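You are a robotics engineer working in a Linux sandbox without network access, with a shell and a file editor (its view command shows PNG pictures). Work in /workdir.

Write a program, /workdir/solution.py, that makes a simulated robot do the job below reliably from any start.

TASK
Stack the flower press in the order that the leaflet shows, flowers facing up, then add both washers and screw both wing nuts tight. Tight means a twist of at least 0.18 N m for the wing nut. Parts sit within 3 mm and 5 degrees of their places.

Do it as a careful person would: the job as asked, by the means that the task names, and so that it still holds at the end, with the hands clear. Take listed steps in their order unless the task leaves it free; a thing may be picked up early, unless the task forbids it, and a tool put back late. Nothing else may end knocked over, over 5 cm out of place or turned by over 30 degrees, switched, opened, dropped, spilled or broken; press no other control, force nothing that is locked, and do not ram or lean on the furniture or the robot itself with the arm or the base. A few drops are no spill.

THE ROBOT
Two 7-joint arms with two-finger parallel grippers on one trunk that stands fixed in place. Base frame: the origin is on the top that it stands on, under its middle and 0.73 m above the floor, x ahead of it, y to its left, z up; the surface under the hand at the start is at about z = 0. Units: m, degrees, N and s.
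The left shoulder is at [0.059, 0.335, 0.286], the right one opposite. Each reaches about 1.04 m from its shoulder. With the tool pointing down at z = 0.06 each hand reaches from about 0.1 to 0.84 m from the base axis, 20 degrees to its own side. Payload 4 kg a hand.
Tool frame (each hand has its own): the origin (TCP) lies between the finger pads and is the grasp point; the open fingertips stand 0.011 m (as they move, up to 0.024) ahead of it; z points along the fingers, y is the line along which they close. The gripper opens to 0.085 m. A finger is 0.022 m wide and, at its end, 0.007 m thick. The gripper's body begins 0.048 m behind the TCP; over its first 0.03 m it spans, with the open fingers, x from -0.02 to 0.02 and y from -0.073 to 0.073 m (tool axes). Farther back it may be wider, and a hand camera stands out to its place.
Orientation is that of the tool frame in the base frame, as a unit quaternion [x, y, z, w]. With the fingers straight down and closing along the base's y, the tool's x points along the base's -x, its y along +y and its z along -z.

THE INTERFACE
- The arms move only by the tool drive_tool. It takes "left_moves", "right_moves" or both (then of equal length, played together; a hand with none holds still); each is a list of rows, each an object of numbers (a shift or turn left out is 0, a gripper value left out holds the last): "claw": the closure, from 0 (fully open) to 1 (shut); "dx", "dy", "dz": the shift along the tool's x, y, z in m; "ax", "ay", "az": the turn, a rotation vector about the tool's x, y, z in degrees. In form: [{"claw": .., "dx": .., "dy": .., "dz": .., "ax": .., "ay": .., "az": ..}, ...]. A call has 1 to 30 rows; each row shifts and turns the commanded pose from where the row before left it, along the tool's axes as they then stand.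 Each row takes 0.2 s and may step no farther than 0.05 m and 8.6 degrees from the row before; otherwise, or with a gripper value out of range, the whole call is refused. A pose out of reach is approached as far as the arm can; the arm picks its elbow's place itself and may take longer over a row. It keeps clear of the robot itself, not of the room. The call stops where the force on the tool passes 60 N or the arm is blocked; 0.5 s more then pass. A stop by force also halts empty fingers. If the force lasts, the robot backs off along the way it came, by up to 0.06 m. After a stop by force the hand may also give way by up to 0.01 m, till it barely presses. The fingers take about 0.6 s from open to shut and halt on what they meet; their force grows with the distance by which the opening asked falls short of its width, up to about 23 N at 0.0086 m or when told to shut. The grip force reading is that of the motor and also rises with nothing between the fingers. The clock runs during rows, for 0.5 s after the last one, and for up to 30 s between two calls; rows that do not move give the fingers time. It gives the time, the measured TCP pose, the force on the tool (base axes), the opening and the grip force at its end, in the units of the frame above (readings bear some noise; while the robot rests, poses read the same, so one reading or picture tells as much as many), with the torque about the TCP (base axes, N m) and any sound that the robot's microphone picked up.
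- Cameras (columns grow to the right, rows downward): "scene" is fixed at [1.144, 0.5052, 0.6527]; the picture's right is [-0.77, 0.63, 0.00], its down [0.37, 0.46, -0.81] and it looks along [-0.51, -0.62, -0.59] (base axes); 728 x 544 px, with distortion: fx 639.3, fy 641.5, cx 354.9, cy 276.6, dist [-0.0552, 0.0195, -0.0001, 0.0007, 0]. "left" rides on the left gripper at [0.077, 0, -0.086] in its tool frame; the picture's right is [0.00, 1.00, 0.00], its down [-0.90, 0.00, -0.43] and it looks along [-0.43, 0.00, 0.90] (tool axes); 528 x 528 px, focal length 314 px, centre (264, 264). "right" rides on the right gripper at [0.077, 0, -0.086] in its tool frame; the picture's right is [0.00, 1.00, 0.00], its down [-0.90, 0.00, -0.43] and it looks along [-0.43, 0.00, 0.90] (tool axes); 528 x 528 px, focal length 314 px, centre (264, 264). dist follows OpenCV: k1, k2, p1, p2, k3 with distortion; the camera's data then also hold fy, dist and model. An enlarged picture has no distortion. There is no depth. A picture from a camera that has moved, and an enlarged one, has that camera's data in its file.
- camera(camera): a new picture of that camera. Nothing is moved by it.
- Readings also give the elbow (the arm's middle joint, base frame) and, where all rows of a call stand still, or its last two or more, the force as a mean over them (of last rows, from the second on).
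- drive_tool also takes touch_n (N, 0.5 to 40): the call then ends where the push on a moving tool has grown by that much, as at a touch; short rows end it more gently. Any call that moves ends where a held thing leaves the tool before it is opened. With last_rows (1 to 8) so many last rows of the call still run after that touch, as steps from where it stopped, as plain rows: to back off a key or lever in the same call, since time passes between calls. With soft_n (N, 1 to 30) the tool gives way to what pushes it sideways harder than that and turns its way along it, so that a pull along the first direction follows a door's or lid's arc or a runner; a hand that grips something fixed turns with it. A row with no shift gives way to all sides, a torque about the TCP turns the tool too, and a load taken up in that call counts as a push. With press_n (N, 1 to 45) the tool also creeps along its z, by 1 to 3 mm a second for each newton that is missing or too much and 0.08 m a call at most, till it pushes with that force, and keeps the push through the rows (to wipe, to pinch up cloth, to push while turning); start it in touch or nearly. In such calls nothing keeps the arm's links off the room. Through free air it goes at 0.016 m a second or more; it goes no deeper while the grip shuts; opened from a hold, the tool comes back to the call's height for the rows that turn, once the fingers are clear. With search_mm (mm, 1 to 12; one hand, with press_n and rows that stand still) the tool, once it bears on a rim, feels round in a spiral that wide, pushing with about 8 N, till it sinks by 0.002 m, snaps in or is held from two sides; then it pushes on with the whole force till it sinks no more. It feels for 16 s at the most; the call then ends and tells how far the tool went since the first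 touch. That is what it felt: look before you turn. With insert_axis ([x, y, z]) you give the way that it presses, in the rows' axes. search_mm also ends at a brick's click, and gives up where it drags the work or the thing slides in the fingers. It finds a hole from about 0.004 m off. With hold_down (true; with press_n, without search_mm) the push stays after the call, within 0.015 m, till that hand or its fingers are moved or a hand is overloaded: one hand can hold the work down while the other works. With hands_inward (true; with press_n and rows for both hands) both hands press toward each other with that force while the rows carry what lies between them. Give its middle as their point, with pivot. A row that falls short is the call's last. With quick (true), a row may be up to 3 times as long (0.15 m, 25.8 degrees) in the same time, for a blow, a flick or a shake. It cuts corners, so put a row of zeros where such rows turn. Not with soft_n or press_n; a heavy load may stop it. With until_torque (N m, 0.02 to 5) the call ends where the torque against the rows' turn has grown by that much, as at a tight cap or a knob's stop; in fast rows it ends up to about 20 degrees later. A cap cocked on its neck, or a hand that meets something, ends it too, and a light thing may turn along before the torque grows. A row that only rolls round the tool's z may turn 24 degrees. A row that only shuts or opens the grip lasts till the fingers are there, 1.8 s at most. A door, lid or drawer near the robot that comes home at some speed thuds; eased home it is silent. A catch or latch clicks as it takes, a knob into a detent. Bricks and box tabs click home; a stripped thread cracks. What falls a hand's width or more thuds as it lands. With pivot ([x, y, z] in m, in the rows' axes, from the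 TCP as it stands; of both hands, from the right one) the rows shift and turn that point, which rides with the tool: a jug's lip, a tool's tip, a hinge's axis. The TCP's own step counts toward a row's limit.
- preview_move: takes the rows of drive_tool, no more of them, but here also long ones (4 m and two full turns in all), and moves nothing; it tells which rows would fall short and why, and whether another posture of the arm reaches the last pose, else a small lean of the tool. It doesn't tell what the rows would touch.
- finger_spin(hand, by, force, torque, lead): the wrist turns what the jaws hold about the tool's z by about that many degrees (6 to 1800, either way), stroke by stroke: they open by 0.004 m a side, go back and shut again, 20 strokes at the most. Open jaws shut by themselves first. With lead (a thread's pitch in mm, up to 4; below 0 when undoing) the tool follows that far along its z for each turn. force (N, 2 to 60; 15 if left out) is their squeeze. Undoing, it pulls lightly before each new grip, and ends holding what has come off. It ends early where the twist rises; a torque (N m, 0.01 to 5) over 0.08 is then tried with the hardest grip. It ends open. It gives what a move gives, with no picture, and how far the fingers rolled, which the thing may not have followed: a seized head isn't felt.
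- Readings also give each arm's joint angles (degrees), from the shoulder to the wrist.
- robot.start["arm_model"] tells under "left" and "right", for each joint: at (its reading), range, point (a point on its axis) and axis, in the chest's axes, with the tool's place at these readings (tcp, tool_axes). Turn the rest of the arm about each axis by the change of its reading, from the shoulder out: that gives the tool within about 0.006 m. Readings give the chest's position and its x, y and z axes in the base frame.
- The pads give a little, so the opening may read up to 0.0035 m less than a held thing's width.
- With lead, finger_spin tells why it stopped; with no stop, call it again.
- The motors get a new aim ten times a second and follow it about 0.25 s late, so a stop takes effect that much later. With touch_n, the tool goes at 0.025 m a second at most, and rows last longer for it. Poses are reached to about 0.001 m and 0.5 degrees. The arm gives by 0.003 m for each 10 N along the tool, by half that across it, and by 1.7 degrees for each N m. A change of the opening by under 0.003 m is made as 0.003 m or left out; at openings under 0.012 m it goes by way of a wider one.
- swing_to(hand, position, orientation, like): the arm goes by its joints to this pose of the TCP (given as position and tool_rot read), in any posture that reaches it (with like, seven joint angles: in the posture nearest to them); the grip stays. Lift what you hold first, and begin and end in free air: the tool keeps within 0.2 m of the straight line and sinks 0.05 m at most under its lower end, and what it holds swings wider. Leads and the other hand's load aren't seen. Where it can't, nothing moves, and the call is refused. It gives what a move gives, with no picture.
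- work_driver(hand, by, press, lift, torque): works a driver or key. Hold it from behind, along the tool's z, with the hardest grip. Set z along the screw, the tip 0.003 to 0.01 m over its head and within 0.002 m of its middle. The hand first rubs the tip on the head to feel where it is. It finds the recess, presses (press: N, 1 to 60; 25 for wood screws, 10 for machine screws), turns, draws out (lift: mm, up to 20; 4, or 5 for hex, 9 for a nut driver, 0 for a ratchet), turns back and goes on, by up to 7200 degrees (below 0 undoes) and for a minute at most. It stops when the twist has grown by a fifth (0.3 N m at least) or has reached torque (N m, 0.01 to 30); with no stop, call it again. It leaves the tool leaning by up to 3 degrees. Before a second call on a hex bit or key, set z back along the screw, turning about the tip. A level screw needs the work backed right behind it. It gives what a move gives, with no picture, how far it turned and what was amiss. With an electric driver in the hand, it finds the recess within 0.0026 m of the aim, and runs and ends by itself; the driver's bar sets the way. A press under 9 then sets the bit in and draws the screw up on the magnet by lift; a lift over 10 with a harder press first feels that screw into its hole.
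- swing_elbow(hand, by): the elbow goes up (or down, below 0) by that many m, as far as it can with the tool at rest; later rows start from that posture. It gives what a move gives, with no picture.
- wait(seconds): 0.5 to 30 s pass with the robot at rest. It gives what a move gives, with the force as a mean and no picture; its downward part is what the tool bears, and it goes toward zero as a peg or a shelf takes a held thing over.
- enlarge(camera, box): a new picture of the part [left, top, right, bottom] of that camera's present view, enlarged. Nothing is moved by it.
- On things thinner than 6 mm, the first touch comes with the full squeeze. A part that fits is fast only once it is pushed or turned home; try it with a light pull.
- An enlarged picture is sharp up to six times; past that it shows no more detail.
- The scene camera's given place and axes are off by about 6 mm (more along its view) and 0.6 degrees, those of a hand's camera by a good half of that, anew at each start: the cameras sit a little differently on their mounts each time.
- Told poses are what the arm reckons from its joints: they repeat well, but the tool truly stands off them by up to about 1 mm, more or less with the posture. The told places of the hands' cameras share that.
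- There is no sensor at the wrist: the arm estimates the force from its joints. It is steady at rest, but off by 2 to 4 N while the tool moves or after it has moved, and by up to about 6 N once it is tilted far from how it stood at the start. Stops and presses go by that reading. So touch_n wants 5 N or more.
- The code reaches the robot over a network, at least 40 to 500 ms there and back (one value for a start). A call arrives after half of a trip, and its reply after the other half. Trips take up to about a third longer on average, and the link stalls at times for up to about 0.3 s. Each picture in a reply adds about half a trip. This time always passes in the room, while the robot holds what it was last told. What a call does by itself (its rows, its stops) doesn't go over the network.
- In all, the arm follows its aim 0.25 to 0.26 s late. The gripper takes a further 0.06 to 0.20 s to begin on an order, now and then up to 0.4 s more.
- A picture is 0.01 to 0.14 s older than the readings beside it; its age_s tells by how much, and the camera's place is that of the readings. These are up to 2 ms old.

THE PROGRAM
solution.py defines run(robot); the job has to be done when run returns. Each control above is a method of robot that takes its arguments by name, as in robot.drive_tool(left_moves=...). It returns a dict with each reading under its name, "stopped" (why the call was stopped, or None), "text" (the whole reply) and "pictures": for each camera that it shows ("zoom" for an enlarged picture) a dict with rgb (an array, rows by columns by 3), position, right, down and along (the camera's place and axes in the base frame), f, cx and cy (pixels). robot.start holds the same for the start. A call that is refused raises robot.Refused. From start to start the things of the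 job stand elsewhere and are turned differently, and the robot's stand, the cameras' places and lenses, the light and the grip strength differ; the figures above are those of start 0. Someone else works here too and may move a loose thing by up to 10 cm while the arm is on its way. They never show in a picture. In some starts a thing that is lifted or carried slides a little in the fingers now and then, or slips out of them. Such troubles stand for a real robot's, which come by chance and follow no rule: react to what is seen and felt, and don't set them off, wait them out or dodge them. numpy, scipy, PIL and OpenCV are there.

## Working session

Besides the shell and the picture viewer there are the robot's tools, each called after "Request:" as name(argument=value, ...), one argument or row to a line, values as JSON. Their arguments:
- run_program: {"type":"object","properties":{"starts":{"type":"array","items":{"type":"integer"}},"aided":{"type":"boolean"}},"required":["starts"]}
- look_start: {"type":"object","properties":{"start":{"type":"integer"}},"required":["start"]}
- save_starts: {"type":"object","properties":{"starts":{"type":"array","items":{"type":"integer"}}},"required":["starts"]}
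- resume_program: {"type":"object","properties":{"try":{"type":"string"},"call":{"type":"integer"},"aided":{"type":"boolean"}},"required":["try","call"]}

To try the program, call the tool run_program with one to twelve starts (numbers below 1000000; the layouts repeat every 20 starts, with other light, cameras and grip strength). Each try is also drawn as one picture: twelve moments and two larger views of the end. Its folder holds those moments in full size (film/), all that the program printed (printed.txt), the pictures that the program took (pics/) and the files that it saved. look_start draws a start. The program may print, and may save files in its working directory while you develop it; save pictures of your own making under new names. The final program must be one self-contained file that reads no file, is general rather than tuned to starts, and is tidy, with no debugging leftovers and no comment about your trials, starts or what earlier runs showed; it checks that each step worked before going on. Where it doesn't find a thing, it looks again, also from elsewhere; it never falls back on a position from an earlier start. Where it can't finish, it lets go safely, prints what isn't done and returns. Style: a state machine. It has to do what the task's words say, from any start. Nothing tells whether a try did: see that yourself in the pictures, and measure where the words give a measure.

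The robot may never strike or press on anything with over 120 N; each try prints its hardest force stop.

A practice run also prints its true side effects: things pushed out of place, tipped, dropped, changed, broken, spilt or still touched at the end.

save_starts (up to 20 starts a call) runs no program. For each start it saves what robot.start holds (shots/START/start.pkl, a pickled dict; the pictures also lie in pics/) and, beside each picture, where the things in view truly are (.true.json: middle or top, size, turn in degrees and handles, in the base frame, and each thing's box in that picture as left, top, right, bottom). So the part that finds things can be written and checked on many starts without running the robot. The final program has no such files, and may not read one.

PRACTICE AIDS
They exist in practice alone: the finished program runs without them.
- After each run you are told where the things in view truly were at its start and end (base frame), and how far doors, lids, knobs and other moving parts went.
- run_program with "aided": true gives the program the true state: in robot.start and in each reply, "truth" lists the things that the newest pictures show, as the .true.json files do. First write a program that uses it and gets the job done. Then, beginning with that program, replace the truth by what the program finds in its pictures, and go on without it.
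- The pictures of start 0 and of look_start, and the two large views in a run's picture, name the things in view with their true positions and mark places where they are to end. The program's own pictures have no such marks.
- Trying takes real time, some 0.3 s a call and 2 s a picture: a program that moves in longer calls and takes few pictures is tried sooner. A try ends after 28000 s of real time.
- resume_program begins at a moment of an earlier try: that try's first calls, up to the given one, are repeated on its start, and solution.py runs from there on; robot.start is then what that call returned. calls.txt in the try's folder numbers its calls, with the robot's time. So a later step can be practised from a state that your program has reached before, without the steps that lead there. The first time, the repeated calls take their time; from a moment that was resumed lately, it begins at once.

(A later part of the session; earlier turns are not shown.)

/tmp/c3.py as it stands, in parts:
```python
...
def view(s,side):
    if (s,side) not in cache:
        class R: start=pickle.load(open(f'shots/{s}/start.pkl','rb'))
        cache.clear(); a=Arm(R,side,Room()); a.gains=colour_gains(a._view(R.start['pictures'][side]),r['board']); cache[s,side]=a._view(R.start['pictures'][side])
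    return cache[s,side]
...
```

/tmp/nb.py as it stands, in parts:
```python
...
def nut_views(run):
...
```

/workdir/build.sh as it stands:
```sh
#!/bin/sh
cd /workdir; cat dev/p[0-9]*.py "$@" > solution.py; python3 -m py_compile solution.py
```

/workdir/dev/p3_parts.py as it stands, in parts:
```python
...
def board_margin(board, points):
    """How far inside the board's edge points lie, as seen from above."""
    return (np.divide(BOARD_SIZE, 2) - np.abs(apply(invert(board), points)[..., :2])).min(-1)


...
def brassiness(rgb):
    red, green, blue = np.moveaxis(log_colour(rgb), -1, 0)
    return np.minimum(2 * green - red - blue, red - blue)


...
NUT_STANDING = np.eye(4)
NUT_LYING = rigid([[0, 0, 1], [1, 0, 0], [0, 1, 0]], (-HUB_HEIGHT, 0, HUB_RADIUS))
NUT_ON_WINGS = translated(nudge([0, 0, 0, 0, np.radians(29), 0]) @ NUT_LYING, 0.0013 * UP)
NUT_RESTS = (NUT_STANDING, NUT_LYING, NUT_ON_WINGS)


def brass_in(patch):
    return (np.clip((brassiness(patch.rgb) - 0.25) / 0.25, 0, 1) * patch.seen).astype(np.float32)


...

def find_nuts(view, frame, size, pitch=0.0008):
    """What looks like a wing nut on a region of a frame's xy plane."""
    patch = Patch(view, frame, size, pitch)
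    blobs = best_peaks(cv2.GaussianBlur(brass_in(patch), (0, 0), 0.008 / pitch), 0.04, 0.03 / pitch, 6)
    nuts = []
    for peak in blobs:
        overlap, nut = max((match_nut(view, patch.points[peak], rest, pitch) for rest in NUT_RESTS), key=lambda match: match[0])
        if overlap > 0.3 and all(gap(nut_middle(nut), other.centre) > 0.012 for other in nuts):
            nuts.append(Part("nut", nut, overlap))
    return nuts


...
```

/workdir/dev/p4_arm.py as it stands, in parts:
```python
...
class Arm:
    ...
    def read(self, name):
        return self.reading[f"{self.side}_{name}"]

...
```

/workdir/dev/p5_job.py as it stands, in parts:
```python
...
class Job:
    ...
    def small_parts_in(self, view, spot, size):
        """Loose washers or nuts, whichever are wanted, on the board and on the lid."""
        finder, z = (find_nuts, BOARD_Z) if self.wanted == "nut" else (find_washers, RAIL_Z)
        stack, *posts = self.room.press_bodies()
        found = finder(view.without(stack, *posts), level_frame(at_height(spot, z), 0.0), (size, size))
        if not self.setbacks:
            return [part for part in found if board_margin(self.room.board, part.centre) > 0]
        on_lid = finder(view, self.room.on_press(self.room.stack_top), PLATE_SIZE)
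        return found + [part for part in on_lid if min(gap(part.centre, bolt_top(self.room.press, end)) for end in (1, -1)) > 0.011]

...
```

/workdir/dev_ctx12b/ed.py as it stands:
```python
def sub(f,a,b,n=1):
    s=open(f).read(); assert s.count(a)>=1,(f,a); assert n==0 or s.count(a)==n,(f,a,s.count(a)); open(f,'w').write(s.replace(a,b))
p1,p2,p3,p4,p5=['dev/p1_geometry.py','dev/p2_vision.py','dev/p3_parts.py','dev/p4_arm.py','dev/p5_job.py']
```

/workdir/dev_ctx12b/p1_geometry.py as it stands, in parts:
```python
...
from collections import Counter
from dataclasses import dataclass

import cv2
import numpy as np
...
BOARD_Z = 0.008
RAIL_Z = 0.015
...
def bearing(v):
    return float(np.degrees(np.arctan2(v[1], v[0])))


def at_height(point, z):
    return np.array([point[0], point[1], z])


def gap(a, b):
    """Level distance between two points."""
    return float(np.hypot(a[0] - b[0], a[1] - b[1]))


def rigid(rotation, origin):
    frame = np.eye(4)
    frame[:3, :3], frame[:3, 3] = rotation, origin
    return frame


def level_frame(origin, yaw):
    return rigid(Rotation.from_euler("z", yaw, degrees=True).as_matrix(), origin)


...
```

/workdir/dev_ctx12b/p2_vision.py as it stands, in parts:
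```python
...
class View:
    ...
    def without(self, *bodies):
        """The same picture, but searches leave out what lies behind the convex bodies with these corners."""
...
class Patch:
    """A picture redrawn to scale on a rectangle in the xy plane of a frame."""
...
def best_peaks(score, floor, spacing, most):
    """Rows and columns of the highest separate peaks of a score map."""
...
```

View /tmp/rails.png

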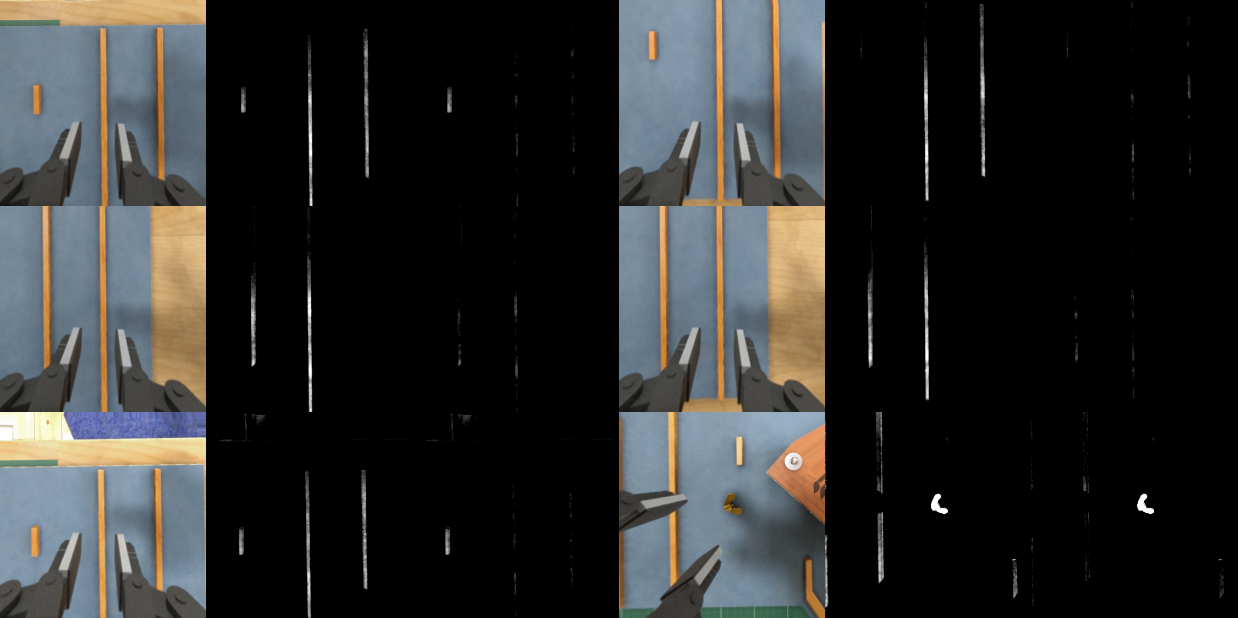

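```bash
cd /workdir; ls runs/045*/pics runs/047*/pics 2>/dev/null | wc -l; cat > /tmp/nb3.py <<'EOF'
__name__='x'; exec(open('/tmp/nb.py').read())
for run in sorted(glob.glob('runs/04[89]*')):
  T=[];F=[]
  for f,R,v,spot,true in nut_views(run):
    fr=level_frame(at_height(spot,BOARD_Z),bearing(R.board[:3,0])); pitch=0.0008
    p=Patch(v,fr,(0.4,0.4),pitch); b=brass_in(p); B=brassiness(p.rgb)
    for pk in best_peaks(cv2.GaussianBlur(b, (0, 0), 0.008 / pitch), 0.04, 0.03 / pitch, 6):
        c=p.points[pk]
        if board_margin(R.board,c)<0: continue
        m=(np.linalg.norm(p.points-c,axis=-1)<0.02)&(b>0.3)
        if m.sum()<5: continue
        rgb=np.median(p.rgb[m],axis=0)
        (T if min(gap(c,t) for t in true)<0.025 else F).append([np.percentile(B[m],50),np.percentile(B[m],90),*rgb,np.log((rgb[0]+12)/(rgb[1]+12))])
  print(run)
  for n,X in (('true',T),('false',F)):
    if X: print('  ',n,len(X),np.min(X,0).round(2),np.median(X,0).round(2),np.max(X,0).round(2))
EOF
python3 /tmp/nb3.py
```

```text
0
runs/048_start1016
   true 22 [ 0.33  0.34 89.29 60.68 16.9   0.22] [  0.58   0.7  159.32 119.81  45.71   0.3 ] [  0.66   0.72 227.41 177.56  75.87   0.38]
   false 22 [ 0.33  0.33 94.03 57.11 16.27  0.37] [  0.34   0.36 192.01 123.54  50.7    0.41] [  0.6    0.67 233.36 154.13  67.03   0.5 ]
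runs/049_start144
   true 15 [ 0.51  0.63 93.95 65.91 18.42  0.1 ] [  0.58   0.75 118.7   88.13  30.49   0.25] [  0.67   0.83 215.93 194.83  94.76   0.33]
   false 37 [  0.33   0.34 121.86  75.73  28.29   0.34] [  0.35   0.38 203.92 134.59  56.61   0.38] [  0.4    0.48 232.36 157.21  71.77   0.44]
runs/049_start145
   true 11 [ 0.45  0.51 92.57 65.11 16.18  0.22] [  0.6    0.78 133.82  97.63  31.99   0.29] [  0.71   0.88 166.36 130.25  59.52   0.31]
   false 108 [ 0.33  0.34 70.91 41.32 10.4   0.28] [  0.39   0.43 207.23 138.45  57.29   0.39] [  0.46   0.51 238.75 176.71  89.88   0.45]
runs/049_start148
   true 8 [ 0.51  0.64 78.01 53.7  15.44  0.26] [  0.65   0.77 114.52  81.86  23.55   0.3 ] [  0.72   0.86 129.75  96.11  37.49   0.32]
   false 33 [ 0.33  0.34 87.57 49.89 14.04  0.32] [  0.37   0.39 129.71  82.03  33.56   0.4 ] [  0.69   0.77 248.25 170.85  75.65   0.49]
runs/049_start149
   true 17 [ 0.54  0.64 87.25 62.26 14.39  0.25] [  0.68   0.75 119.59  84.85  24.5    0.3 ] [  0.7    0.81 190.11 144.65  54.4    0.35]
   false 77 [ 0.33  0.35 67.79 37.46  9.01  0.35] [  0.36   0.41 141.58  90.66  35.7    0.42] [  0.4    0.47 245.07 167.02  77.04   0.48]
```

```bash
cd /workdir; cat > /tmp/nb4.py <<'EOF'
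__name__='x'; exec(open('/tmp/nb.py').read())
for run in sorted(glob.glob('runs/04[89]*')):
  T=[];F=[]
  for f,R,v,spot,true in nut_views(run):
    fr=level_frame(at_height(spot,BOARD_Z),bearing(R.board[:3,0])); pitch=0.0008
    p=Patch(v,fr,(0.4,0.4),pitch); b=brass_in(p); B=brassiness(p.rgb)
    G=lambda x: cv2.GaussianBlur(np.float32(x), (0, 0), 0.008 / pitch)
    maps=[G(b)]+[G(np.clip((B-t)/0.15,0,1)*p.seen) for t in (0.40,0.45,0.5)]
    for pk in best_peaks(maps[0], 0.04, 0.03 / pitch, 6):
        c=p.points[pk]
        if board_margin(R.board,c)<0: continue
        (T if min(gap(c,t) for t in true)<0.02 else F).append([m[pk] for m in maps])
  print(run)
  print('   true lowest\n',np.sort(T,0)[:4].round(2).T)
  print('   false highest\n',np.sort(F,0)[::-1][:12].round(2).T)
EOF
python3 /tmp/nb4.py
```

```text
runs/048_start1016
   true lowest
 [[0.22 0.23 0.25 0.31]
 [0.1  0.15 0.15 0.23]
 [0.05 0.09 0.09 0.2 ]
 [0.01 0.04 0.05 0.14]]
   false highest
 [[0.48 0.1  0.1  0.1  0.1  0.09 0.08 0.07 0.07 0.06 0.06 0.06]
 [0.44 0.05 0.05 0.01 0.   0.   0.   0.   0.   0.   0.   0.  ]
 [0.4  0.04 0.04 0.   0.   0.   0.   0.   0.   0.   0.   0.  ]
 [0.31 0.04 0.04 0.   0.   0.   0.   0.   0.   0.   0.   0.  ]]
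runs/049_start144
   true lowest
 [[0.22 0.32 0.32 0.32]
 [0.16 0.23 0.25 0.26]
 [0.13 0.19 0.22 0.23]
 [0.1  0.13 0.15 0.19]]
   false highest
 [[0.19 0.18 0.18 0.15 0.15 0.14 0.14 0.14 0.14 0.14 0.13 0.13]
 [0.04 0.02 0.02 0.01 0.01 0.   0.   0.   0.   0.   0.   0.  ]
 [0.01 0.   0.   0.   0.   0.   0.   0.   0.   0.   0.   0.  ]
 [0.   0.   0.   0.   0.   0.   0.   0.   0.   0.   0.   0.  ]]
runs/049_start145
   true lowest
 [[0.2  0.24 0.25 0.28]
 [0.08 0.18 0.22 0.23]
 [0.03 0.13 0.19 0.21]
 [0.01 0.09 0.15 0.17]]
   false highest
 [[0.35 0.24 0.23 0.23 0.23 0.23 0.22 0.22 0.22 0.22 0.21 0.21]
 [0.12 0.11 0.11 0.11 0.1  0.1  0.09 0.09 0.08 0.08 0.07 0.07]
 [0.05 0.05 0.04 0.04 0.04 0.04 0.03 0.02 0.02 0.02 0.02 0.02]
 [0.01 0.   0.   0.   0.   0.   0.   0.   0.   0.   0.   0.  ]]
runs/049_start148
   true lowest
 [[0.25 0.26 0.4  0.4 ]
 [0.19 0.19 0.33 0.34]
 [0.15 0.15 0.28 0.31]
 [0.1  0.11 0.23 0.27]]
   false highest
 [[0.16 0.15 0.13 0.13 0.12 0.11 0.11 0.11 0.11 0.11 0.1  0.1 ]
 [0.04 0.04 0.03 0.02 0.01 0.01 0.01 0.01 0.01 0.01 0.01 0.  ]
 [0.04 0.01 0.01 0.   0.   0.   0.   0.   0.   0.   0.   0.  ]
 [0.03 0.   0.   0.   0.   0.   0.   0.   0.   0.   0.   0.  ]]
runs/049_start149
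   true lowest
 [[0.07 0.29 0.29 0.35]
 [0.06 0.22 0.22 0.29]
 [0.06 0.17 0.19 0.25]
 [0.05 0.12 0.15 0.21]]
   false highest
 [[0.26 0.23 0.22 0.21 0.21 0.2  0.19 0.19 0.18 0.18 0.16 0.15]
 [0.06 0.05 0.04 0.04 0.04 0.03 0.02 0.02 0.02 0.02 0.02 0.01]
 [0.01 0.01 0.   0.   0.   0.   0.   0.   0.   0.   0.   0.  ]
 [0.   0.   0.   0.   0.   0.   0.   0.   0.   0.   0.   0.  ]]
```

```bash
cd /workdir; python3 - <<'EOF'
exec(open('dev/ed.py').read())
sub(p3,'''def brass_in(patch):
    return (np.clip((brassiness(patch.rgb) - 0.25) / 0.25, 0, 1) * patch.seen).astype(np.float32)
''','''def brass_in(patch, least=FAINT_BRASS):
    return (np.clip((brassiness(patch.rgb) - least) / 0.25, 0, 1) * patch.seen).astype(np.float32)
''')
sub(p3,'''NUT_RESTS = (NUT_STANDING, NUT_LYING, NUT_ON_WINGS)
''','''NUT_RESTS = (NUT_STANDING, NUT_LYING, NUT_ON_WINGS)
# Brightly lit wood can pass for faint brass, but not for clear brass.
FAINT_BRASS, CLEAR_BRASS = 0.25, 0.41
''')
sub(p3,"def find_nuts(view, frame, size, pitch=0.0008):","def find_nuts(view, frame, size, least_brass, pitch=0.0008):")
sub(p3,"cv2.GaussianBlur(brass_in(patch), (0, 0), 0.008 / pitch)","cv2.GaussianBlur(brass_in(patch, least_brass), (0, 0), 0.008 / pitch)")
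sub(p5,'''        finder, z = (find_nuts, BOARD_Z) if self.wanted == "nut" else (find_washers, RAIL_Z)
''','''        nut_finder = partial(find_nuts, least_brass=FAINT_BRASS if self.setbacks > 2 else CLEAR_BRASS)
        finder, z = (nut_finder, BOARD_Z) if self.wanted == "nut" else (find_washers, RAIL_Z)
''')
sub(p1,"from dataclasses import dataclass\n","from dataclasses import dataclass\nfrom functools import partial\n")
EOF
./build.sh dev/dbg.py; cat > /tmp/nb5.py <<'EOF'
__name__='x'; exec(open('/tmp/nb.py').read())
for run in ['runs/049_start145','runs/048_start1016']:
  nt=nf=0
  for f,R,v,spot,true in nut_views(run):
    for p in find_nuts(v,level_frame(at_height(spot,BOARD_Z),0),(0.4,0.4),CLEAR_BRASS):
        if board_margin(R.board,p.centre)>0:
            if min(gap(p.centre,t) for t in true)<0.02: nt+=1
            else: nf+=1; print(f,p.centre,p.score)
  print(run,nt,nf)
EOF
python3 /tmp/nb5.py
```

```text
runs/049_start145/pics/387_left.png [0.359  0.1887 0.017 ] 0.36330944299697876
runs/049_start145/pics/421_right.png [0.3193 0.1479 0.017 ] 0.38192203640937805
runs/049_start145/pics/424_right.png [0.2508 0.0784 0.017 ] 0.35739418864250183
runs/049_start145/pics/427_right.png [0.2547 0.1982 0.017 ] 0.3934338390827179
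runs/049_start145/pics/427_right.png [0.1947 0.1358 0.017 ] 0.35597315430641174
runs/049_start145/pics/431_right.png [0.2029 0.144  0.017 ] 0.3672484755516052
runs/049_start145/pics/433_right.png [0.1629 0.1055 0.017 ] 0.40168923139572144
runs/049_start145/pics/436_right.png [0.1894 0.1332 0.017 ] 0.3865232467651367
runs/049_start145/pics/436_right.png [0.163  0.1044 0.017 ] 0.36569491028785706
runs/049_start145 11 9
runs/048_start1016 15 0
```

```bash
cd /workdir; python3 - <<'EOF'
exec(open('dev/ed.py').read())
sub(p3,'''    """What looks like a wing nut on a region of a frame's xy plane."""
    patch = Patch(view, frame, size, pitch)
    blobs = best_peaks(cv2.GaussianBlur(brass_in(patch, least_brass), (0, 0), 0.008 / pitch), 0.04, 0.03 / pitch, 6)
''','''    """What looks like a wing nut on a region of a frame's xy plane; the rails run along its y."""
    patch = Patch(view, frame, size, pitch)
    brass = brass_in(patch, least_brass)
    rails = cv2.morphologyEx(cv2.dilate(brass, np.ones((5, 5))), cv2.MORPH_OPEN, np.ones((int(0.055 / pitch), 1)))
    blobs = best_peaks(cv2.GaussianBlur(np.maximum(brass - rails, 0), (0, 0), 0.008 / pitch), 0.04, 0.03 / pitch, 6)
''')
sub(p5,'''        found = finder(view.without(stack, *posts), level_frame(at_height(spot, z), 0.0), (size, size))
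''','''        region = rigid(self.room.board[:3, :3], at_height(spot, z))
        found = finder(view.without(stack, *posts), region, (size, size))
''')
EOF
./build.sh dev/dbg.py; sed -i 's/level_frame(at_height(spot,BOARD_Z),0)/rigid(R.board[:3,:3],at_height(spot,BOARD_Z))/' /tmp/nb5.py; python3 /tmp/nb5.py; grep -n "^def find_washers" -A22 dev/p3_parts.py
```

```text
runs/049_start145/pics/424_right.png [0.2508 0.078  0.017 ] 0.35633835196495056
runs/049_start145/pics/427_right.png [0.1951 0.1355 0.017 ] 0.3550058901309967
runs/049_start145/pics/427_right.png [0.2553 0.1988 0.017 ] 0.3930765390396118
runs/049_start145 11 3
runs/048_start1016/pics/578_left.png [0.3566 0.1953 0.017 ] 0.6355509757995605
runs/048_start1016 16 1
321:def find_washers(view, frame, size, pitch=0.0007):
322-    """What looks like a washer in a region of a frame's xy plane."""
323-    patch, score, _ = outline_scores(view, WASHER_OUTLINE, frame, size, pitch)
324-    return [Part("washer", level_frame(patch.points[peak], 0.0), float(score[peak]))
325-            for peak in best_peaks(score, 0.5, 0.015 / pitch, 4)]
326-
327-
328-def fit_washer(view, frame, spread):
329-    return fit_outline([view], WASHER_OUTLINE, frame, (*spread, 1e-4), (0.003, 0.0015, 0.0007))
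330-
331-
332-def measure_washer(views, guess, floor):
333-    """The frame of the loose washer near a guess, and its support, from close pictures, the newest first.
334-
335-    It lies flat on a rail or on the floor, or it leans; which way it leans takes two pictures to tell.
336-    """
337-    def rated(frame, support):
338-        supports = [support] + [fit_washer(older, frame, (0.002, 0.002, 0.002, 0.005, 0.005))[1] for older in views[1:]]
339-        return np.mean(supports) - min(tilt_of(frame) / 100, 0.04 + abs(tilt_of(frame) - 30) / 1000), frame, support
340-
341-    view = views[0]
342-    middle, _ = seek(view, WASHER_OUTLINE, guess, 0.006, 0.00015)
343-    flat, support = fit_washer(view, level_frame(middle, 0.0), (0.004, 0.004, 0.008, 0.03, 0.03))
```

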